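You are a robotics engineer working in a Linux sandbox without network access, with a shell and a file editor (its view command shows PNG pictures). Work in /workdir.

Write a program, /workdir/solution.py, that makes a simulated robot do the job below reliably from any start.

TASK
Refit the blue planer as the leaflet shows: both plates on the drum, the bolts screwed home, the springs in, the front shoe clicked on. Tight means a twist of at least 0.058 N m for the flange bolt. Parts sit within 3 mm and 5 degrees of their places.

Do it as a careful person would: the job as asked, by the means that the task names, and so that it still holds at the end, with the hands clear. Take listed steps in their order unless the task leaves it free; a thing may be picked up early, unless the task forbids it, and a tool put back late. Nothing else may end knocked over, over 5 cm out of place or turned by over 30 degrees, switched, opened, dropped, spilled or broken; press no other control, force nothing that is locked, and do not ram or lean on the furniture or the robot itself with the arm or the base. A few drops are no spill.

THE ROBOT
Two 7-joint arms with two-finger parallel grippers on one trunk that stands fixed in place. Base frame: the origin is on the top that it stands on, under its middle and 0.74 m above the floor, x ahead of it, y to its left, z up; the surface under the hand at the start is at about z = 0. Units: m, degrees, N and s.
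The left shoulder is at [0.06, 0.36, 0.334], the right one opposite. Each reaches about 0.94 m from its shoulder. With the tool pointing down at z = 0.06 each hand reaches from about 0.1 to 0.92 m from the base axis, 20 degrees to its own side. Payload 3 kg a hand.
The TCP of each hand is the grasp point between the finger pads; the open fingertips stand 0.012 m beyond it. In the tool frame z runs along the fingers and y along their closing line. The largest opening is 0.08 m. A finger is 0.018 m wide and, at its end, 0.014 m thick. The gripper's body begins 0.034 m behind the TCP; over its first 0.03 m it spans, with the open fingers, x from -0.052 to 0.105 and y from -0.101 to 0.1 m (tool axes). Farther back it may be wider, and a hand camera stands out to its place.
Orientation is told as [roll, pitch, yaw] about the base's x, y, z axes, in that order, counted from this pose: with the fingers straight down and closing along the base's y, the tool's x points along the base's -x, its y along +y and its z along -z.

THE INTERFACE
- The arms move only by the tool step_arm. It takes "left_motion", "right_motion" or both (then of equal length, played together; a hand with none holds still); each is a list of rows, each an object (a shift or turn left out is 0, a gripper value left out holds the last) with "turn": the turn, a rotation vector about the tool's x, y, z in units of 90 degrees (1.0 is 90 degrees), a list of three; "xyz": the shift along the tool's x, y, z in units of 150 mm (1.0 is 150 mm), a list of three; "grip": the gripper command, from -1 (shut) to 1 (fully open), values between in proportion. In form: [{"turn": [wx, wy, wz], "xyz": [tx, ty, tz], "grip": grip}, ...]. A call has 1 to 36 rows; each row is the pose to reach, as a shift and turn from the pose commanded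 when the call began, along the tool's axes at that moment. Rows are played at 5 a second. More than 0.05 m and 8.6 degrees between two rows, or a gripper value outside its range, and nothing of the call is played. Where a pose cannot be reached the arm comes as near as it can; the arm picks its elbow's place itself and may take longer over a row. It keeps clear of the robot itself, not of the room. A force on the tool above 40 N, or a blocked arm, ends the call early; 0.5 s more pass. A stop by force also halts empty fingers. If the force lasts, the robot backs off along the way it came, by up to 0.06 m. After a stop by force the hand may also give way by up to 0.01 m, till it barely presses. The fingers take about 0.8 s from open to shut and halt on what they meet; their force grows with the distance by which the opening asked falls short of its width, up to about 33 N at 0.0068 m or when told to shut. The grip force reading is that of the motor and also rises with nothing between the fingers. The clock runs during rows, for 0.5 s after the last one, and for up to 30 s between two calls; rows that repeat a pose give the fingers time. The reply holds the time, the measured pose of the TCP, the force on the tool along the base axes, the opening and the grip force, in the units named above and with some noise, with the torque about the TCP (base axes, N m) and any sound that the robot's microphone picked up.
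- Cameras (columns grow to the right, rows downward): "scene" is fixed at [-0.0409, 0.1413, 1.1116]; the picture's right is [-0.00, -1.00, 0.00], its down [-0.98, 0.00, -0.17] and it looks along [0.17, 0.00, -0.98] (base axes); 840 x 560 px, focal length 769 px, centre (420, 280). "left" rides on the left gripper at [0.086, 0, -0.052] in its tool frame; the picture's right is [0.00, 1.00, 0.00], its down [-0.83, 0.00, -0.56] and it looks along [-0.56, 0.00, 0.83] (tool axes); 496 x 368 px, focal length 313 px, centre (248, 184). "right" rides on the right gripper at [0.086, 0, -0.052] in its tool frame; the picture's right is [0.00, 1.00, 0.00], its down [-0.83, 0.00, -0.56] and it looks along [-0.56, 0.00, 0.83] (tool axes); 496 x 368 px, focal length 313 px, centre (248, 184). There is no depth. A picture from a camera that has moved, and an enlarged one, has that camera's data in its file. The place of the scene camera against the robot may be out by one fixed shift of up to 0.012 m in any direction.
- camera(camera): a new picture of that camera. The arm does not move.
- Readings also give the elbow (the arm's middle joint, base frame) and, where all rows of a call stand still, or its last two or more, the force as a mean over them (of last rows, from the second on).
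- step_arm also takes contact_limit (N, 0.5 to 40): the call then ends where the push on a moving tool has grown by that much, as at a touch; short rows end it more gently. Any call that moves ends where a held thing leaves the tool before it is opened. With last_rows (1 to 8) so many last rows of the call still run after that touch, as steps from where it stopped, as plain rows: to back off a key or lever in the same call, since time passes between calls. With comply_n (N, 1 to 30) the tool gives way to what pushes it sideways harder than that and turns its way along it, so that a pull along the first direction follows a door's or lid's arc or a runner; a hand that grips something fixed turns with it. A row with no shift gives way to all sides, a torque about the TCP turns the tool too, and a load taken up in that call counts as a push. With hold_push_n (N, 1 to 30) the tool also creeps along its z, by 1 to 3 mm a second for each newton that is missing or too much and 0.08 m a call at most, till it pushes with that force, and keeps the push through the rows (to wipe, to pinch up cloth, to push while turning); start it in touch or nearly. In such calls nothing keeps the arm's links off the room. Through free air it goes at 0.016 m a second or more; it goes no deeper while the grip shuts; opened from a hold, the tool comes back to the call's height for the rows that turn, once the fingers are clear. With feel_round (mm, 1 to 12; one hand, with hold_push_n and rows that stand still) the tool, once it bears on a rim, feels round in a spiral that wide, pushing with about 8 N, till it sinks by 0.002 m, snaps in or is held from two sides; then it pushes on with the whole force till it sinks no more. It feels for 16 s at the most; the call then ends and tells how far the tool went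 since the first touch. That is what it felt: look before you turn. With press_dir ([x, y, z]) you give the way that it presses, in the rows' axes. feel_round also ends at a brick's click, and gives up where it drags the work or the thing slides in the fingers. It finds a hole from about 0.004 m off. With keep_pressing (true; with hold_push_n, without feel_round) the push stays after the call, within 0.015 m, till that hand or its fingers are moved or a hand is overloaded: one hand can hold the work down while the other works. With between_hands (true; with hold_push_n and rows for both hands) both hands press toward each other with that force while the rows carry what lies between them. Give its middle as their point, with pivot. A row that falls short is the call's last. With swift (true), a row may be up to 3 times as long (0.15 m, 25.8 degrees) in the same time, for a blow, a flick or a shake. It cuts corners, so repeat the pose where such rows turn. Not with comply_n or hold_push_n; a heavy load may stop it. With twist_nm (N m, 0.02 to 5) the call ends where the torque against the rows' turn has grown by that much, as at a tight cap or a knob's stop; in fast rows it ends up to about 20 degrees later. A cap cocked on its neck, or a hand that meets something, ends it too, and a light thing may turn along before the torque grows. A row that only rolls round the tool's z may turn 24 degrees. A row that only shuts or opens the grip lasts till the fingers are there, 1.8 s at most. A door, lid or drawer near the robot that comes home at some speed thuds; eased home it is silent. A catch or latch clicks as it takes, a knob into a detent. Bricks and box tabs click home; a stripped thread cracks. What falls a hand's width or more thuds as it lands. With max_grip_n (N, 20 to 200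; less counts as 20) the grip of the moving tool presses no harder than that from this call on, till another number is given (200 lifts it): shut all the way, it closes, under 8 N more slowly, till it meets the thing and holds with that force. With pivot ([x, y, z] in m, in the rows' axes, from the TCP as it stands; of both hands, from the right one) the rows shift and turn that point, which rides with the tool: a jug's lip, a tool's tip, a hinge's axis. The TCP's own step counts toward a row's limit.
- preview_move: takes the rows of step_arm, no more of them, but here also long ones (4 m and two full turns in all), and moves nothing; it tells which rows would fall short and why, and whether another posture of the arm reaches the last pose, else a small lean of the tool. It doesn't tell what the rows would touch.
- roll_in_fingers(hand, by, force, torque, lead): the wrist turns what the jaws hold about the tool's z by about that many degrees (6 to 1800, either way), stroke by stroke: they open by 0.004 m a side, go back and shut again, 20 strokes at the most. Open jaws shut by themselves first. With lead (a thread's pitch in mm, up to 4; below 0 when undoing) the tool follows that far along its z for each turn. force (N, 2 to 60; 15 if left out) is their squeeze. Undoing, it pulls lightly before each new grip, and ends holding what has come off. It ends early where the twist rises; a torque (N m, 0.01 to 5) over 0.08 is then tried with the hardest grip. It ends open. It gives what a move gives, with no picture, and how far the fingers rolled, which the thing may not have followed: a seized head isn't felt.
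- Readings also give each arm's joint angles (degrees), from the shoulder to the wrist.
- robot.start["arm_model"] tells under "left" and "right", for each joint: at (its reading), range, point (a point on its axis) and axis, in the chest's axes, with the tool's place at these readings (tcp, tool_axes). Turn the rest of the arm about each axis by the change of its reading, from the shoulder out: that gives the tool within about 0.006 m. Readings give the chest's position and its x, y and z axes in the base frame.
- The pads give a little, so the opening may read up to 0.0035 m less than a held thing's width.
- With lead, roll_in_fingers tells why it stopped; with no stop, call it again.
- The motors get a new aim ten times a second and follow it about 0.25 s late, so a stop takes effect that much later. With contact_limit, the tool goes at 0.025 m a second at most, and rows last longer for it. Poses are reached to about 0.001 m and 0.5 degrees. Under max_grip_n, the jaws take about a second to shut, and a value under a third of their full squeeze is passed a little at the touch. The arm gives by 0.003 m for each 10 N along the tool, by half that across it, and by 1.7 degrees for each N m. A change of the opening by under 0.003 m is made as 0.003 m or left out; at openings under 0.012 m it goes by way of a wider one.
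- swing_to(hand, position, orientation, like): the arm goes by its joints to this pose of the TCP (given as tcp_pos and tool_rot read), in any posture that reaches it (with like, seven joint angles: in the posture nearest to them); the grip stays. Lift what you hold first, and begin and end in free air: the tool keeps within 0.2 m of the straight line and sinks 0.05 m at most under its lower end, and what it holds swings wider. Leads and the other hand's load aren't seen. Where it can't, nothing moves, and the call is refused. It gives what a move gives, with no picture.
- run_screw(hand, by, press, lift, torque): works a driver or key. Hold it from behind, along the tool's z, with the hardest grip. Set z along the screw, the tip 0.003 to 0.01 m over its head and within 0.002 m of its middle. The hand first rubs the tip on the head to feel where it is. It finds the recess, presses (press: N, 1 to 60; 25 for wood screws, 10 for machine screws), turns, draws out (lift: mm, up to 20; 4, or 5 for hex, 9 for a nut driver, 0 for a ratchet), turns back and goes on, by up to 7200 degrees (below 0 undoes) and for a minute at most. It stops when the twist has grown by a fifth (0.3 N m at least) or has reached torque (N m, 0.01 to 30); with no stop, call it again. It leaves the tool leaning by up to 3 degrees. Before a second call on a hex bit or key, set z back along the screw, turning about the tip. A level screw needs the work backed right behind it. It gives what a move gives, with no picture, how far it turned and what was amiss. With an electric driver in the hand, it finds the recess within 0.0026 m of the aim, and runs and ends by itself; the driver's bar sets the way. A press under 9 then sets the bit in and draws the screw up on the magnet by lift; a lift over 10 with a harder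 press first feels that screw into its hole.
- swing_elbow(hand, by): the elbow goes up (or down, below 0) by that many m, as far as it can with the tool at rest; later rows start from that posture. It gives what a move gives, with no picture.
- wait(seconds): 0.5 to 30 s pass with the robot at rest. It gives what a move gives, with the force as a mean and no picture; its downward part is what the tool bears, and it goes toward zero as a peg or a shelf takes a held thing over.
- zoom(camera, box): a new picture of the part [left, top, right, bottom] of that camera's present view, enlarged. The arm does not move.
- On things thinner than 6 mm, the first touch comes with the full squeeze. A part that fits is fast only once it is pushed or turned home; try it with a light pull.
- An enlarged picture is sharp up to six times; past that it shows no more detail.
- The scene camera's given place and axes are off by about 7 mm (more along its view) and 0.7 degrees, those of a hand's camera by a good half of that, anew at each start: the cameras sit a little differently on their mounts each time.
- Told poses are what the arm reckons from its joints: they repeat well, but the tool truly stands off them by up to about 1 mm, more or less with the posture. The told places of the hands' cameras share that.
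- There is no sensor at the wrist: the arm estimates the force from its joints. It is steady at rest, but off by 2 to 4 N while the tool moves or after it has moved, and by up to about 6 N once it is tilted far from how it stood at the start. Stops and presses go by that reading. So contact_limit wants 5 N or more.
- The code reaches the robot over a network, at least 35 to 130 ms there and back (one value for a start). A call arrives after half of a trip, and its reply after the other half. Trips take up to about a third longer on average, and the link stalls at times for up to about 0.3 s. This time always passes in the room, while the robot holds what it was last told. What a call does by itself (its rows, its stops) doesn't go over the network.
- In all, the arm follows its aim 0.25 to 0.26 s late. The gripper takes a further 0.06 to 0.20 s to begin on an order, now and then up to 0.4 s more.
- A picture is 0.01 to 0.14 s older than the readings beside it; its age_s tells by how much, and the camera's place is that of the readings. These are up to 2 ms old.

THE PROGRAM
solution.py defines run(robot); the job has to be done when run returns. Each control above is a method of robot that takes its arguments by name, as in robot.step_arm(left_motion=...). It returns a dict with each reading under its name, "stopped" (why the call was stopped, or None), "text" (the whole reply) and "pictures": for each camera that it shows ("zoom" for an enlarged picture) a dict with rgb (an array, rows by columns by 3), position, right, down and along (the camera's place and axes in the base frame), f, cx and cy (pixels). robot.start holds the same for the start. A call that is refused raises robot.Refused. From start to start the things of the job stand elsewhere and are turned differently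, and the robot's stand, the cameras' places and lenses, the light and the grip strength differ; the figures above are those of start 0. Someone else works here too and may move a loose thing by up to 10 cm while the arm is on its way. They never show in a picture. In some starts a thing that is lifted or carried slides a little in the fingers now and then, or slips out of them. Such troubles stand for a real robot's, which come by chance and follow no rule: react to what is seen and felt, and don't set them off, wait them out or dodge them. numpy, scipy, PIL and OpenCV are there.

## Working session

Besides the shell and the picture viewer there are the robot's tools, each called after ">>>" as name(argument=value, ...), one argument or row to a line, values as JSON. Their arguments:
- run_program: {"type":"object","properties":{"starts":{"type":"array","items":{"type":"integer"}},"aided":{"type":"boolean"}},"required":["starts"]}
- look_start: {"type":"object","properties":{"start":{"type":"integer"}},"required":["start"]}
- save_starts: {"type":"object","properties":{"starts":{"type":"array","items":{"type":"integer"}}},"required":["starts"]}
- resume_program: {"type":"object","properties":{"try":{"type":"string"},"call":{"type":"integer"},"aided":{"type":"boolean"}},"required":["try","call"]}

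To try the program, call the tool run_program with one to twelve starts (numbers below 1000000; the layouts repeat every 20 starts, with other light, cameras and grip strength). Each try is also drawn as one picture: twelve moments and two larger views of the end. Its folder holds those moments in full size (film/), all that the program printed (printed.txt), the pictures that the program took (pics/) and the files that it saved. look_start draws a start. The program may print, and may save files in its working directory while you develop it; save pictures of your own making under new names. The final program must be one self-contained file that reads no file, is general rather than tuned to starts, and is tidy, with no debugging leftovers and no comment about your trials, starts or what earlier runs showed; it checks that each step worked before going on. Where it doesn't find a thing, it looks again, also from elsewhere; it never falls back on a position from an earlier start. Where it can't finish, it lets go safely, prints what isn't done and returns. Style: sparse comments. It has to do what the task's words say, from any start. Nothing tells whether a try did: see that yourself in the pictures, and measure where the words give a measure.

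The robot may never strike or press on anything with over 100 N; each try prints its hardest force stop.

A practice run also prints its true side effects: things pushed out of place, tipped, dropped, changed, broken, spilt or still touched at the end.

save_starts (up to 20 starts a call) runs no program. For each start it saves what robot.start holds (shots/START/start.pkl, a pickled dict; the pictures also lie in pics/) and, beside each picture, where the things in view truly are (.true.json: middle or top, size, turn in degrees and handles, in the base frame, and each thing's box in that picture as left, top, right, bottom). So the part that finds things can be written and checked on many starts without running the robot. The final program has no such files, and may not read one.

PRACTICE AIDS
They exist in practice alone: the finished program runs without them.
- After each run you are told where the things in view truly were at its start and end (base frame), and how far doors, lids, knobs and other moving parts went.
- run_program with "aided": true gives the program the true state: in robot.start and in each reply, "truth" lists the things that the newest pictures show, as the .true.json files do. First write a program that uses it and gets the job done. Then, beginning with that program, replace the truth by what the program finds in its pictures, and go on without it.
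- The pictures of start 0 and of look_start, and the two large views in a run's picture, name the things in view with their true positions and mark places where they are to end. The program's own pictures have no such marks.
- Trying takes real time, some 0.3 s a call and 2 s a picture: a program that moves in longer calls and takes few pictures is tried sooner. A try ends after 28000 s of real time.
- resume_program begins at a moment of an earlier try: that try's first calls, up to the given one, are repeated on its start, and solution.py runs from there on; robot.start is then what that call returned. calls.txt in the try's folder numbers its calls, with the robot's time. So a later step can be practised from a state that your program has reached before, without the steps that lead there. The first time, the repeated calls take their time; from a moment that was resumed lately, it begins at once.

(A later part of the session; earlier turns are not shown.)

```bash
cd /workdir && ls && ls src dev && wc -l src/*.py
```

```text
dev
pics
runs
shots
solution.py
src
start0
view
dev:
base0.py
build.sh
bundle.py
cal010.pkl
e1.py
e2.py
e3.py
e4.py
e5.py
e6.py
e7.py
env.py
fake.py
g1.py
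g2.py
g3.py
lib.py
m0.py
m1.py
m2.py
mont.py
mounts010.pkl
mounts010b.pkl
off.py
ortho.py
parts0.py
poses028.pkl
rec.py
src_v1
t.py
t_arm.py
t_cal.py
t_cal2.py
t_f0.py
t_f1.py
t_fit.py
t_hand.py
t_parts.py
t_planer.py
t_rec.py
t_tiles.py
tri.py
tri2.py

src:
01_math.py
02_models.py
03_vision.py
04_kinematics.py
05_hand.py
06_calib.py
07_room.py
  200 src/01_math.py
  115 src/02_models.py
  240 src/03_vision.py
   73 src/04_kinematics.py
  110 src/05_hand.py
   50 src/06_calib.py
  172 src/07_room.py
  960 total
```

```bash
cd /workdir && cat src/01_math.py src/02_models.py
```

```text
"""Refit the planer: two plates, three bolts, two springs and the front shoe.

Lengths are in mm, angles in degrees, poses are 4x4 matrices. The planer's frame has its origin
at the drum's middle hole, x along the row of holes and y toward the rear sole.
"""
import math
from contextlib import suppress
from itertools import product

import cv2
import numpy as np
from scipy.optimize import least_squares
from scipy.spatial import ConvexHull
from scipy.spatial.transform import Rotation

UP = np.array([0.0, 0.0, 1.0])


class Trouble(Exception):
    """A step did not work."""


class NoWay(Trouble):
    """The arm cannot get to a pose."""


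# ---------------------------------------------------------------- poses

def twist(v):
    T = np.eye(4)
    T[:3, :3] = cv2.Rodrigues(np.radians(np.asarray(v[3:6], float)))[0]
    T[:3, 3] = v[:3]
    return T


def untwist(T):
    return np.r_[T[:3, 3], Rotation.from_matrix(T[:3, :3]).as_rotvec(degrees=True)]


def at(x=0.0, y=0.0, z=0.0):
    return twist([x, y, z, 0, 0, 0])


def rx(a):
    return twist([0, 0, 0, a, 0, 0])


def ry(a):
    return twist([0, 0, 0, 0, a, 0])


def rz(a):
    return twist([0, 0, 0, 0, 0, a])


def pose(axes, metres):
    T = at(*np.array(metres) * 1000)
    T[:3, :3] = Rotation.from_matrix(np.array(axes).T).as_matrix()
    return T


def inv(T):
    out = np.eye(4)
    out[:3, :3] = T[:3, :3].T
    out[:3, 3] = -T[:3, :3].T @ T[:3, 3]
    return out


def carry(T, points):
    return np.asarray(points, float) @ T[:3, :3].T + T[:3, 3]


def unit(v):
    return v / (np.linalg.norm(v, axis=-1, keepdims=True) + 1e-12)


def angle(a, b):
    return math.degrees(math.acos(np.clip(unit(a) @ unit(b), -1, 1)))


def heading(v):
    return math.degrees(math.atan2(v[1], v[0]))


def gap(A, B):
    v = untwist(inv(A) @ B)
    return np.linalg.norm(v[:3]), np.linalg.norm(v[3:])


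def aligned(T, axis, direction):
    """T turned about its own origin by the least that lays one of its axes along a direction."""
    normal = np.cross(T[:3, axis], direction)
    out = twist(np.r_[0, 0, 0, unit(normal) * angle(T[:3, axis], direction)]) @ T
    out[:3, 3] = T[:3, 3]
    return out


def polyline(start, vias, length, turn):
    """Poses from the start through the vias, in steps of at most this length and turn."""
    path = []
    for A, B in zip([start, *vias], vias):
        v = untwist(inv(A) @ B)
        count = math.ceil(max(np.linalg.norm(v[:3]) / length, np.linalg.norm(v[3:]) / turn, 1e-6))
        path += [A @ twist(v * (i + 1) / count) for i in range(count)]
    return path


def raised(T, height):
    return at(z=max(0.0, height - T[2, 3])) @ T


DOWN = ry(180)


# ---------------------------------------------------------------- shapes

def box(xs, ys, zs):
    return np.array(list(product(xs, ys, zs)), float)


def span(reach, step):
    return np.arange(-(reach // step), reach // step + 1) * step


def lathe(profile, x=0.0, y=0.0, sides=24):
    a = np.arange(sides) * 2 * np.pi / sides
    return np.vstack([np.c_[x + r * np.cos(a), y + r * np.sin(a), np.full(sides, z)] for r, z in profile])


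def skin(solids, step):
    """Points about a step apart on the faces of convex solids."""
    points = list(solids)
    for solid in solids:
        for a, b, c in solid[ConvexHull(solid).simplices]:
            count = math.ceil(2 * max(map(np.linalg.norm, (a - b, b - c, c - a))) / step)
            u, v = np.indices((count + 1, count + 1)).reshape(2, -1, 1) / count
            points.append((a + u * (b - a) + v * (c - a))[(u + v).ravel() < 1.001])
    points = np.vstack(points)
    return points[np.unique((points / step).round(), axis=0, return_index=True)[1]]


class Shape:
    """Convex solids, with rings and lines on their faces; hidden solids only block the view.

    With a wire's radius, the lines are bright wires that run inside the hidden solids.
    """

    def __init__(self, solids, rings=(), hidden=(), lines=(), step=1.5, wire=0.0):
        planes, rows, self.wire = [], [], wire
        for k, solid in enumerate([*solids, *hidden]):
            hull = ConvexHull(solid)
            planes.append(np.unique(hull.equations.round(5), axis=0))
            for i, j in product(range(len(hull.simplices) * (k < len(solids))), range(3)):
                n, m = hull.equations[i, :3], hull.equations[hull.neighbors[i, j], :3]
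                if hull.neighbors[i, j] > i and n @ m < 0.9999:
                    rows += self.samples(*solid[np.delete(hull.simplices[i], j)], n, m, step)
        for a, b, *normals in lines:
            rows += self.samples(np.array(a, float), np.array(b, float), normals[0], normals[-1], step)
        for x, y, z, r, side in rings:
            for a in np.linspace(0, 2 * np.pi, max(20, int(12 * r / step)), endpoint=False):
                c, s = math.cos(a), math.sin(a)
                rows.append([x + r * c, y + r * s, z, -s, c, 0, 0, 0, side, 0, 0, side])
        self.points, self.tangents, self.n, self.m = np.split(np.array(rows).reshape(-1, 12), 4, axis=1)
        self.corners = np.vstack([*solids, *hidden] or [self.points])
        self.planes = np.vstack(planes or [(0, 0, 0, 1)]).astype(np.float32)
        self.firsts = np.cumsum([0] + [len(p) for p in planes[:-1]])
        bend = (self.n * self.m).sum(1)
        self.sharp = (bend < 0.82) | (bend > 0.9999)

    @staticmethod
    def samples(a, b, n, m, step):
        count = max(1, round(np.linalg.norm(b - a) / step))
        return [np.r_[a + (b - a) * (i + 0.5) / count, unit(b - a), n, m] for i in range(count)]

    def heights(self, points):
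        return self.planes[:, :3] @ points.T.astype(np.float32) + self.planes[:, 3:]

    def distance(self, points):
        return np.maximum.reduceat(self.heights(points), self.firsts).min(0)

    def hides(self, points, eye, grow=-0.15):
        height = self.heights(points)
        rate = self.heights(eye[None]) - height
        t = (grow - height) / np.where(np.abs(rate) < 1e-6, 1e-6, rate)
        enter = np.maximum.reduceat(np.where(rate <= -1e-6, t, 0), self.firsts)
        leave = np.minimum.reduceat(np.where(rate > -1e-6, t, 1), self.firsts)
        return (enter.clip(0) < leave.clip(None, 1)).any(0)

    def outline(self, T, blockers=()):
        """Visible edge points of the shape at T; T and the blockers' poses are in the camera's frame."""
        eye = inv(T)[:3, 3]
        front = ((eye - self.points) * self.n).sum(1) > 0
        other = ((eye - self.points) * self.m).sum(1) > 0
        seen = np.flatnonzero((front != other) | (front & self.sharp))
        seen = seen[~self.hides(self.points[seen] + 1.3 * self.wire * unit(eye - self.points[seen]), eye)]
        for shape, B, grow in blockers:
            seen = seen[~shape.hides(carry(inv(B) @ T, self.points[seen]), inv(B)[:3, 3], grow)]
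        return seen


# ---------------------------------------------------------------- what the things look like

BENCH = -152.0
HOLES = (-27.0, 0.0, 27.0)
POCKETS = ((-22.0, -56.0), (22.0, -56.0))
FRONT, SOLE = -4.7, 13.3

PLANER = Shape(
    [box((-38.9, 38.9), (-84.8, -28.0), (-16, FRONT)), box((-12.2, 12.2), (-27.8, -21.7), (-12, -3.1)),
     box((-40.5, 40.5), (25.9, 191.7), (5.7, SOLE))],
    [(x, 0, 0, 2.65, 1) for x in HOLES] + [(x, y, FRONT, 7.9, 1) for x, y in POCKETS]
    + [(x, y, SOLE, 6.0, 1) for x in (-22.5, 22.5) for y in (46.1, 161.3)],
    [box((-40, 40), (-20, 20), (-30, 0)), box((-50, -41), (-27, 130), (-60, 4)),
     box((41, 50), (-27, 40), (-60, 4))], step=2.5)


def finger_solids(side):
    tip = [(s * x, y, z) for x, z in ((8.8, -5.85), (8.8, 7), (7.4, 10.5), (3.8, 12))
           for y in (0, 14.4) for s in (-1, 1)]
    stem = np.vstack([box((-9, 9), (8, 16), (-5.85,)), box((-11, 11), (4, 27), (-24, -36))])
    return [np.array(solid) * [1, side, 1] for solid in (tip, stem)]


PAD_LINES = np.array([((8.8, 0.5, -5.85), (8.8, 8.5, -5.85)), ((-8.8, 0.5, -5.85), (-8.8, 7, -5.85)),
                      ((8.8, 9.5, -4.5), (8.8, 9.5, 6.5)), ((8.8, 14.45, -4.5), (8.8, 14.4, 6.5)),
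                      ((7.5, 1, 10.32), (7.5, 12, 10.32)), ((8, 0, -5.85), (3, 0, -5.85)),
                      ((-8, 0, -5.85), (-3, 0, -5.85))])
FINGERS = {s: Shape([], hidden=finger_solids(s)) for s in (-1, 1)}
PADS = {s: Shape([], lines=[(a, b, (1, 0, 0)) for a, b in PAD_LINES * [1, s, 1]], step=0.5) for s in (-1, 1)}
MOUNT = at(86.4, 0, -52.1) @ ry(-34.25) @ rz(90)


# What stands round the drum: x from, to, y from, to, and the top.
FIXTURES = np.array([
    (-3000, 3000, -3000, 3000, BENCH),
    (-164, -100, 95, 277, -146), (-158.5, -106, 114, 156, -128.2), (-165, -101, 182, 194, -132),
    (-165, -101, 234, 246, -132), (-168.5, -97, -133, 3.6, -146), (-166.4, -99, -108.8, -68.8, -119.5),
    (-166, -99, -44.7, -16.6, -142.5), (-84, 84, -101, 225, -133.5), (-57, 57, -73, -39, -23),
    (-38.9, 38.9, -84.8, -28, FRONT), (-41, 41, -28, -20, -3.1), (-41, 41, -20, 26, 0),
    (-40.5, 40.5, 25.9, 191.7, SOLE), (-70, -41, -24, 127, 4), (41, 51, -23, 42, 4), (41, 75, 42, 125, 4),
    (-25, 25, 190, 228, -10)])
STATION = Shape([], hidden=[box(b[:2], b[2:4], (b[4] - 30, b[4])) for b in FIXTURES[1:]])


class Kind:
    """A sort of part. Its origin is the middle of its top; it is gripped across y, depth mm deep."""

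    def __init__(self, name, count, shape, height, width, depth, grain, least, rests, tray):
        self.name, self.count, self.shape, self.height, self.width = name, count, shape, height, width
        self.depth, self.grain, self.least, self.tray = depth, grain, least, np.array([-133, tray, -140])
        self.middle = np.array([0, 0, -height / 2])
        self.radius = np.linalg.norm(shape.corners, axis=1).max()
        self.rests = [R @ at(*-self.middle) for R in rests]


def turned(R, stop, step):
    return [rz(a) @ R for a in np.arange(0, stop, step)]


def plate(name, width, height):
    holes = [(x, 0, 3.46) for x in HOLES] + [(x, 7, 2.25) for x in (-13.5, 13.5)]
    shape = Shape([box((-39.55, 39.55), (-width / 2, width / 2), (-height, 0))], [(x, y, 0, r, 1) for x, y, r in holes])
    return Kind(name, 1, shape, height, width, height + 2, 2.5, 0.7, turned(np.eye(4), 360, 5), 185)


def bolt():
    recess = lathe([(3.4, 0)], sides=6)
    shape = Shape([lathe([(5.03, 0), (5.82, -0.62), (5.82, -5.8)], sides=6), lathe([(7, -6.15), (7, -7.03)], sides=20),
                   lathe([(2.95, -7.03), (2.95, -17.6)], sides=16)],
                  lines=[(a, b, UP) for a, b in zip(recess, np.roll(recess, 1, 0))], step=0.7)
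    rests = turned(np.eye(4), 60, 10) + turned(ry(180), 60, 15) + turned(ry(102), 360, 12) + turned(ry(70), 360, 12)
    return Kind('bolt', 3, shape, 17.6, 10, 4.7, 1.3, 0.52, rests, 185)


def spring():
    a = np.radians(np.arange(61) * 30)
    wire = np.c_[6.1 * np.cos(a), -6.1 * np.sin(a), -3.04 * a / 2 / np.pi]
    rods = [np.vstack([carry(aligned(at(*p), 2, b - a), lathe([(0.9, 0)], sides=6)) for p in (a, b)])
            for a, b in zip(wire, wire[1:])]
    shape = Shape([], hidden=rods, lines=[(a, b, UP, -UP) for a, b in zip(wire, wire[1:])], step=1.1, wire=0.9)
    rests = turned(np.eye(4), 360, 60) + turned(ry(90), 180, 9)
    return Kind('spring', 2, shape, 17, 14, 7, 1.0, 0.36, rests, -55)


def shoe():
    shape = Shape([box((-40.45, 40.45), (-29, 29), (-8.3, 0))]
                  + [lathe([(4, -8.3), (4, -29.3), (1.8, -33)], x, sides=12) for x in (-22, 22)],
                  lines=[((x, -29, 0), (x, 29, 0), UP) for x in (-2.2, 2.2)], step=2)
    rests = turned(np.eye(4), 180, 7.5) + turned(rx(46), 360, 7.5) + turned(rx(180), 180, 7.5)
    return Kind('front shoe', 1, shape, 33, 58, 6, 4.0, 0.5, rests, -55)


SETTING, CLAMP = plate('setting plate', 24.1, 2.3), plate('clamp plate', 27.1, 3.5)
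BOLT, SPRING, SHOE = bolt(), spring(), shoe()
STACK = SETTING.height + CLAMP.height
BOLT_HOME, BOLT_TRAVEL = STACK + 7.03, 4.9
SEATS = ([(SETTING, at(z=SETTING.height)), (CLAMP, at(z=STACK))] + [(BOLT, at(x, 0, BOLT_HOME)) for x in (-27, 27, 0)]
         + [(SPRING, at(x, y, 3.5)) for x, y in POCKETS] + [(SHOE, at(0, -56, 13.5))])


class Thing:
    def __init__(self, kind, pose, views=()):
        self.kind, self.pose, self.views = kind, pose, list(views)

    @property
    def middle(self):
        return carry(self.pose, self.kind.middle)

    @property
    def corners(self):
        return carry(self.pose, self.kind.shape.corners)

    @property
    def tilt(self):
        return angle(self.pose[:3, 2], UP)
```

```bash
cd /workdir && cat src/03_vision.py
```

```text
# ---------------------------------------------------------------- model fitting

class View:
    """A hand camera's picture, with the camera's told pose and the opening at that moment."""

    def __init__(self, picture, hand, told, opening):
        self.rgb, self.hand, self.told, self.opening = picture['rgb'], hand, told, opening
        self.f = float(picture['f'])
        self.centre = np.array([picture['cx'], picture['cy']], float) - 0.5
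        self.size = np.array(self.rgb.shape[1::-1])
        self.tone = np.log(self.rgb.astype(np.float32) + 20)
        self.tensors, self.fields, self.ridges = {}, {}, {}

    @property
    def tool(self):
        return self.told @ inv(self.hand.told_mount)

    @property
    def camera(self):
        return self.tool @ self.hand.mount

    def project(self, points):
        return self.centre + self.f * points[..., :2] / points[..., 2:].clip(1)

    def pixels(self, points):
        return self.project(carry(inv(self.camera), points))

    def inside(self, uv, margin=3):
        return ((uv > margin) & (uv < self.size - 1 - margin)).all(-1)

    def on_level(self, uv, z):
        ray = self.camera[:3, :3] @ np.r_[(uv - self.centre) / self.f, 1]
        return self.camera[:3, 3] + ray * (z - self.camera[2, 3]) / ray[2]

    def measure(self, blur):
        soft = cv2.GaussianBlur(self.tone, (0, 0), blur)
        gx, gy = (cv2.Sobel(soft, cv2.CV_32F, i, 1 - i, scale=blur / 4) for i in (1, 0))
        return np.dstack([(gx * gx).sum(2), (gx * gy).sum(2), (gy * gy).sum(2)])

    def tensor(self, blur):
        if blur not in self.tensors:
            self.tensors[blur] = self.measure(blur)
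        return self.tensors[blur]

    def field(self, blur):
        """Edge directions as doubled angles, of length near 1 on a clear edge."""
        if blur not in self.fields:
            J = self.tensor(blur)
            F = (J[..., 0] - J[..., 2]) + 2j * J[..., 1]
            F = F / (np.abs(F) + 0.08 ** 2)
            F[[0, -1]] = F[:, [0, -1]] = 0
            self.fields[blur] = F.astype(np.complex64)
        return self.fields[blur]

    def suited(self, shape, point):
        """The view in which this shape shows best when it is at that point."""
        if not shape.wire:
            return self
        blur = round(0.45 * shape.wire * self.f / carry(inv(self.camera), point)[2] * 2) / 2
        if blur not in self.ridges:
            self.ridges[blur] = Ridges(self, max(blur, 0.8))
        return self.ridges[blur]

    def sample(self, image, uv):
        u, v = np.moveaxis((uv + 0.5).clip(0, self.size - 1).astype(int), -1, 0)
        return image[v, u]

    def agreement(self, shape, T, shifts, blockers, grain, most=120):
        """How well the outline lies on edges, to within grain mm, for each shift of T in the camera's frame."""
        seen, _, normal, depth = self.edges(shape, T, blockers, framed=False)
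        if len(seen) < 6:
            return np.zeros(len(shifts))
        pick = np.linspace(0, len(seen) - 1, min(most, len(seen))).astype(int)
        blur = 0.9 * 1.5 ** max(0, round(math.log(0.5 * grain * self.f / np.median(depth) / 0.9, 1.5)))
        uv = self.project((carry(T, shape.points[seen[pick]]) + shifts[:, None]).astype(np.float32))
        wanted = (normal[pick, 0] - 1j * normal[pick, 1]) ** 2
        return (self.sample(self.field(blur), uv) @ wanted).real / len(pick)

    def slide(self, shape, T, blockers, reach):
        """The shift across the line of sight, of up to reach mm, that best lays the outline on edges."""
        steps = np.linspace(-reach, reach, 25)
        shifts = box(steps, steps, (0,))
        return shifts[self.agreement(shape, T, shifts, blockers, reach / 12, 240).argmax()]

    def fingers(self, grow=0.6):
        T = inv(self.hand.mount)
        return [(FINGERS[s], T @ at(y=s * self.opening / 2), grow) for s in (-1, 1)]

    def strength(self, uv, normal, offsets, blur):
        """How strongly the picture changes across, and not along, each edge at these offsets."""
        grid = (uv[:, None] + offsets[None, :, None] * normal[:, None]).astype(np.float32)
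        J = cv2.remap(self.tensor(blur), grid[..., 0], grid[..., 1], cv2.INTER_LINEAR)
        c, s = normal[:, :1], normal[:, 1:]
        across = c * c * J[..., 0] + 2 * c * s * J[..., 1] + s * s * J[..., 2]
        return np.sqrt((across - 2.5 * (J[..., 0] + J[..., 2] - across)).clip(0))

    def edges(self, shape, T, blockers, framed=True):
        seen = shape.outline(T, blockers)
        points = carry(T, shape.points[seen])
        uv = self.project(points)
        along = self.project(points + 0.1 * shape.tangents[seen] @ T[:3, :3].T) - uv
        keep = (self.inside(uv) | (not framed)) & (points[:, 2] > 20)
        keep &= np.linalg.norm(along, axis=1) > 0.025 * self.f / points[:, 2].clip(1)
        return seen[keep], uv[keep], unit(along[keep])[:, ::-1] * [1, -1], points[keep, 2]

    def match(self, shape, T, blockers, within):
        """For each visible model point the likeliest edge within so many mm."""
        seen, uv, normal, depth = self.edges(shape, T, blockers)
        if len(seen) < 6:
            return None
        reach = max(2.0, within * self.f / np.median(depth))
        step = max(0.5, reach / 24)
        offsets = np.arange(-math.ceil(reach / step) - 1, math.ceil(reach / step) + 2) * step
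        g = self.strength(uv, normal, offsets, 0.9 if reach < 12 else 1.6)
        mid = g[:, 1:-1]
        worth = mid ** 2 / (mid ** 2 + 0.08 ** 2) * (mid >= g[:, :-2]) * (mid > g[:, 2:])
        best = (worth * np.exp(-1.2 * (offsets[1:-1] / reach) ** 2)).argmax(1)
        row = np.arange(len(best))
        a, b, c = g[row, best], g[row, best + 1], g[row, best + 2]
        shift = offsets[best + 1] + step * (0.5 * (a - c) / np.minimum(a - 2 * b + c, -1e-9)).clip(-1, 1)
        return shape.points[seen], uv + shift[:, None] * normal, normal, worth[row, best], reach

    def support(self, shape, T, blockers=(), slack=1.2):
        """The share of the visible outline that lies on an edge."""
        seen, uv, normal, _ = self.edges(shape, T, blockers)
        if len(seen) < 6:
            return 0.0
        g = self.strength(uv, normal, np.linspace(-slack, slack, 5), 0.9).max(1)
        return float((g ** 2 / (g ** 2 + 0.08 ** 2)).sum() / max(len(seen), 0.4 * len(shape.outline(T))))


class Ridges(View):
    """The same picture, with thin bright lines in the place of edges."""

    def __init__(self, view, blur):
        vars(self).update(vars(view), tensors={}, fields={})
        soft = cv2.GaussianBlur(view.tone.mean(2), (0, 0), blur)
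        xx, xy, yy = (-cv2.Sobel(soft, cv2.CV_32F, i, 2 - i, scale=blur ** 2 / 4) for i in (2, 1, 0))
        spread = np.hypot(xx - yy, 2 * xy) + 1e-9
        power = (xx + yy + spread).clip(0) ** 2 / spread / 12
        self.lines = np.dstack([spread + xx - yy, 2 * xy, spread - xx + yy]) * power[..., None]

    def measure(self, blur):
        return cv2.GaussianBlur(self.lines, (0, 0), blur)


def refine(terms, sigma, stages, x=None):
    """Fit parameters to edges. A term is (view, shape, parameters -> pose in the camera, blockers)."""
    sigma = np.asarray(sigma, float)
    x = np.zeros(len(sigma)) if x is None else np.array(x, float)
    for within in stages:
        found = [(view, place, view.match(shape, place(x), blockers, within))
                 for view, shape, place, blockers in terms]
        found = [f for f in found if f[2] is not None]

        def misses(x):
            return [((view.project(carry(place(x), m[0])) - m[1]) * m[2]).sum(1) for view, place, m in found]

        for _ in range(3 if found else 0):
            now = misses(x)
            weight = np.concatenate([m[3] / (1 + (r / max(0.6, m[4] / 5)) ** 2) / max(1.0, m[4] / 4) ** 2
                                     * min(1.0, 120 / len(r)) for r, (_, _, m) in zip(now, found)])
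            now = np.concatenate(now)
            J = np.array([np.concatenate(misses(x + d)) - now for d in np.eye(len(x)) * 1e-3]).T * 1e3
            x -= np.linalg.solve(J.T @ (J * weight[:, None]) + np.diag(sigma ** -2.0),
                                 J.T @ (weight * now) + x / sigma ** 2)
    return x


def blockers_in(view, others):
    return view.fingers() + [(shape, inv(view.camera) @ T, grow) for shape, T, grow in others]


def fit(shape, T, views, sigma, stages, others=(), slide=0.0):
    """The pose near T whose edges agree best with the views, and how well they do; the first view counts most."""
    terms, x, middle = [], np.zeros(4 + 2 * len(views)), carry(T, shape.corners.mean(0))
    for k, view in enumerate(views):
        view, seen = view.suited(shape, middle), inv(view.camera) @ T
        blockers = blockers_in(view, others)
        shift = view.slide(shape, seen, blockers, slide) if slide else np.zeros(3)
        if k:
            x[4 + 2 * k:6 + 2 * k] = shift[:2] - view.camera[:3, :2].T @ T[:3, :3] @ x[:3]
        else:
            x[:3] = seen[:3, :3].T @ shift

        def place(x, k=k, seen=seen):
            return at(*x[4 + 2 * k:6 + 2 * k] if k else ()) @ seen @ twist(x)
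        terms.append((view, shape, place, blockers))
    x = refine(terms, list(sigma) + [0.15] * (2 * len(views) - 2), stages, x)
    return T @ twist(x), float(np.mean([v.support(shape, place(x), b) for v, _, place, b in terms]))


def polish(kind, T, views, others):
    """A part's pose from a guess that is good to about its grain, and the fit as a share of a passable one."""
    g = kind.grain
    T, worth = fit(kind.shape, T, views, [g, g, g, 2, 2, 3], (0.7 * g, 0.4 * g, 0.25 * g), others, g)
    T, worth = fit(kind.shape, T, views, [g, g, g, 2, 2, 3], (0.25 * g, 0.15 * g), others, 0.7 * g)
    return T, worth / kind.least


def best_of(kind, views, poses, shifts, others):
    """The best pose of a part among these poses, each tried at these shifts."""
    suited, found = [view.suited(kind.shape, poses[0][:3, 3]) for view in views], []
    for T in poses:
        worth = sum(v.agreement(kind.shape, inv(v.camera) @ T, shifts @ v.camera[:3, :3], v.fingers(), kind.grain, 90)
                    for v in suited)
        found.append((worth.max(), at(*shifts[worth.argmax()]) @ T))
    found.sort(key=lambda f: -f[0])
    return max((polish(kind, T, views, others) for _, T in found[:5]), key=lambda f: f[1])


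def cover(view, points, grow):
    """A mask of the points' hull, grown by so many mm."""
    mask = np.zeros(view.rgb.shape[:2], np.uint8)
    hull = cv2.convexHull(view.pixels(points).clip(-9000, 9000).astype(np.int32))
    cv2.fillConvexPoly(mask, hull, 1)
    cv2.polylines(mask, [hull], True, 1, 1 + round(2 * grow * view.f / (view.camera[2, 3] - points[:, 2].mean())))
    return mask > 0


def unlike_wood(view):
    """Where a picture of the bench is greyer or yellower than its wood."""
    free = ~np.any([cover(view, box(b[:2], b[2:4], (-100, b[4])), 4) for b in FIXTURES if b[4] > -100], axis=0)
    soft = np.log(cv2.GaussianBlur(view.rgb.astype(np.float32), (0, 0), 1.2) + 3)
    warmth = soft[..., 0] - soft[..., 2]
    warmth -= np.median(warmth[free]) if free.any() else 0
    level = cv2.medianBlur((100 + 1000 * warmth.clip(-0.06, 0.08)).astype(np.uint8), 51) / 1000 - 0.1
    return free & ((warmth < level - 0.1) | (warmth > 0.32))


def patches(view, mask):
    """Middle, length, area and outline of each patch that is large enough for a part, the largest first."""
    found = []
    for outline in cv2.findContours(mask.astype(np.uint8), cv2.RETR_EXTERNAL, cv2.CHAIN_APPROX_SIMPLE)[0]:
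        outline = cv2.convexHull(outline)[:, 0]
        points = np.array([view.on_level(uv, -135)[:2] for uv in outline], np.float32)
        middle, sides, _ = cv2.minAreaRect(points)
        if max(sides) > 10.5 and min(sides) > 6:
            found.append((np.r_[middle, -135], max(sides), cv2.contourArea(points), outline))
    return sorted(found, key=lambda f: -f[2])
```

```bash
cd /workdir && cat src/04_kinematics.py src/05_hand.py
```

```text
# ---------------------------------------------------------------- arm model

class Linkage:
    """Kinematics of one arm, and balls that enclose its links; base is the base frame's pose."""

    def __init__(self, start, side):
        model = start['arm_model'][side]
        chest = pose(start['chest axes'], start['chest position'])
        self.side, self.base = 1 if side == 'left' else -1, np.eye(4)
        self.zero, self.range = np.array(model['at'], float), np.array(model['range'], float)
        self.points = carry(chest, np.array(model['point']) * 1000)
        self.axes = unit(np.array(model['axis']) @ chest[:3, :3].T)
        self.tool = chest @ pose(model['tool_axes'], model['tcp'])

    def frames(self, q):
        T, points, axes = self.base, np.empty((7, 3)), np.empty((7, 3))
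        for i, (point, axis, turn) in enumerate(zip(self.points, self.axes, q - self.zero)):
            points[i], axes[i] = T[:3, :3] @ point + T[:3, 3], T[:3, :3] @ axis
            step = np.eye(4)
            step[:3, :3] = cv2.Rodrigues(axis * math.radians(turn))[0]
            step[:3, 3] = point - step[:3, :3] @ point
            T = T @ step
        return points, axes, T @ self.tool

    def solve(self, goal, q, rounds=40):
        """Joint angles near q that reach the goal, or None."""
        q = np.array(q, float)
        for _ in range(rounds):
            points, axes, T = self.frames(q)
            error = np.r_[(goal[:3, 3] - T[:3, 3]) / 400, cv2.Rodrigues(goal[:3, :3] @ T[:3, :3].T)[0].ravel()]
            size = np.linalg.norm(error)
            if size < 2e-3:
                return q
            J = np.vstack([np.cross(axes, T[:3, 3] - points).T / 400, axes.T])
            q += np.degrees(J.T @ np.linalg.solve(J @ J.T + 1e-3 * np.eye(6), error * min(1, 0.4 / size)))
            q = q.clip(self.range[:, 0], self.range[:, 1])
        return None

    def postures(self, goal):
        """Postures with the elbow up or swung a little that reach the goal."""
        wrist = carry(inv(self.base) @ goal, [0, 0, -207]) - self.points[1]
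        for swing in (0, 25, -25, 55, -55):
            q = np.array([-self.side * heading(wrist) - swing, 10, swing, 125, 0, 50, 0])
            _, axes, T = self.frames(q)
            roll = untwist(inv(T) @ aligned(goal, 2, T[:3, 2]))[5] * (axes[6] @ T[:3, 2])
            middle = self.range[6].mean()
            q[6] = np.clip((roll - middle + 180) % 360 - 180 + middle, *self.range[6])
            q = self.solve(goal, q)
            if q is not None:
                yield q

    def slack(self, q):
        return np.minimum(q - self.range[:, 0], self.range[:, 1] - q).min()

    def balls(self, q):
        """Rows of x, y, z, radius for the column with the upper arm, the forearm with the wrist, and the hand."""
        p, a, T = self.frames(q)
        foot = self.base @ at(*self.points[1, :2])
        upper, fore, z = unit(p[2] - p[1]), a[4] * -self.side, T[:3, 2]
        column = [(carry(foot, [x, 0, h]), r) for x, h, r in ((0, 20, 78), (-70, 40, 92), (0, 100, 66), (0, 170, 60))]
        column += [(foot[:3, 3] + 245 * UP - 40 * a[1], 62), (p[1] + 68 * a[1], 64), (p[1] - 68 * a[1], 64),
                   (p[1] + 80 * upper + 40 * a[1], 62), (p[1] + 160 * upper, 60), (p[1] + 230 * upper, 60)]
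        arm = [(p[3] + 50 * a[3], 62), (p[3] - 50 * a[3], 62)]
        arm += [(p[4] - t * fore - s * a[5], r) for t, s, r in (
            (320, 0, 62), (260, 0, 60), (200, 10, 58), (145, 55, 48), (95, 78, 44), (45, 84, 46), (0, 82, 52),
            (0, 40, 52), (0, 0, 52))]
        arm += [(p[6] - t * z, 49) for t in (145, 110, 75, 40)]
        arm += [(p[6] - 22 * z + 55 * unit(T[:3, 0] + self.side * T[:3, 1]), 30)]
        hand = [(carry(T, [0, y, -68]), 36) for y in (-72, -36, 0, 36, 72)]
        hand += [(carry(T, [90, 0, -65]), 22), (T[:3, 3], 25)]
        return [np.array([np.r_[c, r] for c, r in rows]) for rows in (column, arm, hand)]


# ---------------------------------------------------------------- one arm and its camera

class Hand:
    """Poses are in the base frame at first, and in the planer's frame once that is found."""

    def __init__(self, robot, side):
        self.robot, self.side = robot, side
        self.linkage = Linkage(robot.start, side)
        picture = robot.start['pictures'][side]
        self.f, self.frame = picture['f'], np.array(picture['rgb'].shape[1::-1], float)
        self.mount, self.told_mount, self.offsets, self.calibrated = MOUNT, MOUNT, [], False
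        self.bias = np.zeros(3)
        self.read(robot.start)
        self.aim = self.tool

    def rebase(self, planer):
        self.linkage.base, self.tool, self.aim = (inv(planer) @ T for T in (self.linkage.base, self.tool, self.aim))

    def read(self, reply):
        side, told = self.side, np.eye(4)
        told[:3, :3] = Rotation.from_euler('xyz', reply[side + '_tool_rot'], degrees=True).as_matrix()
        told[:3, 3] = np.array(reply[side + '_tcp_pos']) * 1000
        self.tool = at(*-self.bias) @ self.linkage.base @ told @ DOWN
        self.q = np.array(reply[side + '_joint angles'], float)
        self.opening, self.squeeze = reply[side + '_opening'] * 1000, reply[side + '_grip_force']
        self.force = np.array(reply[side + '_ft_force'], float)
        self.stopped, self.text = reply['stopped'], reply['text']

    def rows(self, path, opening=None):
        grip = {} if opening is None else {'grip': float(np.clip(opening / 40 - 1, -1, 1))}
        steps = [untwist(inv(self.aim) @ T) for T in path]
        return {self.side + '_motion': [{'xyz': (v[:3] / 150).tolist(), 'turn': (v[3:] / 90).tolist(), **grip}
                                        for v in steps]}

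    def play(self, path, opening=None, **options):
        """Run through the poses; True unless the call was stopped."""
        for i in range(0, len(path), 36):
            part = path[i:i + 36]
            self.read(self.robot.step_arm(**self.rows(part, opening), **options))
            self.aim = self.tool if self.stopped or 'hold_push_n' in options else part[-1]
            if self.stopped:
                return False
        return True

    def reaches(self, vias):
        return self.side + ' hand would fall short' not in self.robot.preview_move(**self.rows(vias))

    def move(self, *vias, speed=150, opening=None):
        """Straight through free air, made good once if the arm ends off the goal."""
        goal = vias[-1]
        for _ in range(2):
            if not self.play(polyline(self.aim, vias, speed / 5, 7.5) + [goal], opening):
                raise Trouble(f'the {self.side} arm was stopped: {self.stopped}')
            length, turn = gap(self.tool, goal)
            if length < 1.5 and turn < 0.8:
                return
            self.aim, vias = self.tool, [goal]
        if length > 4 or turn > 2:
            raise Trouble(f'the {self.side} arm fell short')

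    def feel(self, goal, limit=6, speed=12):
        """Slowly toward the goal; True if something was touched on the way."""
        return not self.play(polyline(self.aim, [goal], speed / 5, 3) + [goal], contact_limit=limit)

    def grip(self, opening, force=200):
        self.play([self.aim] * 2, opening, max_grip_n=force)
        return self.opening

    def swing(self, q):
        goal = self.linkage.frames(q)[2]
        told = inv(self.linkage.base) @ goal @ DOWN
        turn = Rotation.from_matrix(told[:3, :3]).as_euler('xyz', degrees=True)
        self.read(self.robot.swing_to(hand=self.side, position=(told[:3, 3] / 1000).tolist(),
                                      orientation=turn.tolist(), like=q.tolist()))
        self.aim = self.tool
        if self.stopped:
            raise Trouble(f'the {self.side} arm was stopped: {self.stopped}')

    def look(self, points=None, margin=0.0):
        """A picture, enlarged to the given points and a margin round them."""
        if points is None:
            picture = self.robot.camera(camera=self.side)['pictures'][self.side]
        else:
            seen = carry(inv(self.tool @ self.mount), np.atleast_2d(points))
            depth = seen[:, 2:].clip(30)
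            uv = self.frame / 2 + self.f * seen[:, :2] / depth
            low, high = (uv - margin * self.f / depth).min(0), (uv + margin * self.f / depth).max(0)
            half = self.frame / 2 * np.clip(((high - low) / self.frame).max(), 1 / 6, 1)
            middle = np.clip((low + high) / 2, half, self.frame - half)
            window = np.r_[middle - half, middle + half].round().astype(int).tolist()
            picture = self.robot.zoom(camera=self.side, box=window)['pictures']['zoom']
        told = self.linkage.base @ pose([picture[k] for k in ('right', 'down', 'along')], picture['position'])
        if not self.calibrated:
            self.offsets.append((inv(self.tool @ MOUNT) @ told)[2, 3])
            self.told_mount = MOUNT @ at(z=np.mean(self.offsets))
        view = View(picture, self, told, self.opening)
        if self.calibrated:
            # A picture's pose is steadier than the tool's reading.
            self.bias += 0.5 * (self.tool - view.tool)[:3, 3]
            self.aim = self.tool = view.tool
        return view


def facing(target, distance, yaw, pitch=34.25):
    """The tool's pose whose camera looks at the target; the default pitch looks straight down."""
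    turn = rz(yaw) @ ry(pitch) @ DOWN @ MOUNT
    turn[:3, 3] = target - distance * turn[:3, 2]
    return turn @ inv(MOUNT)
```

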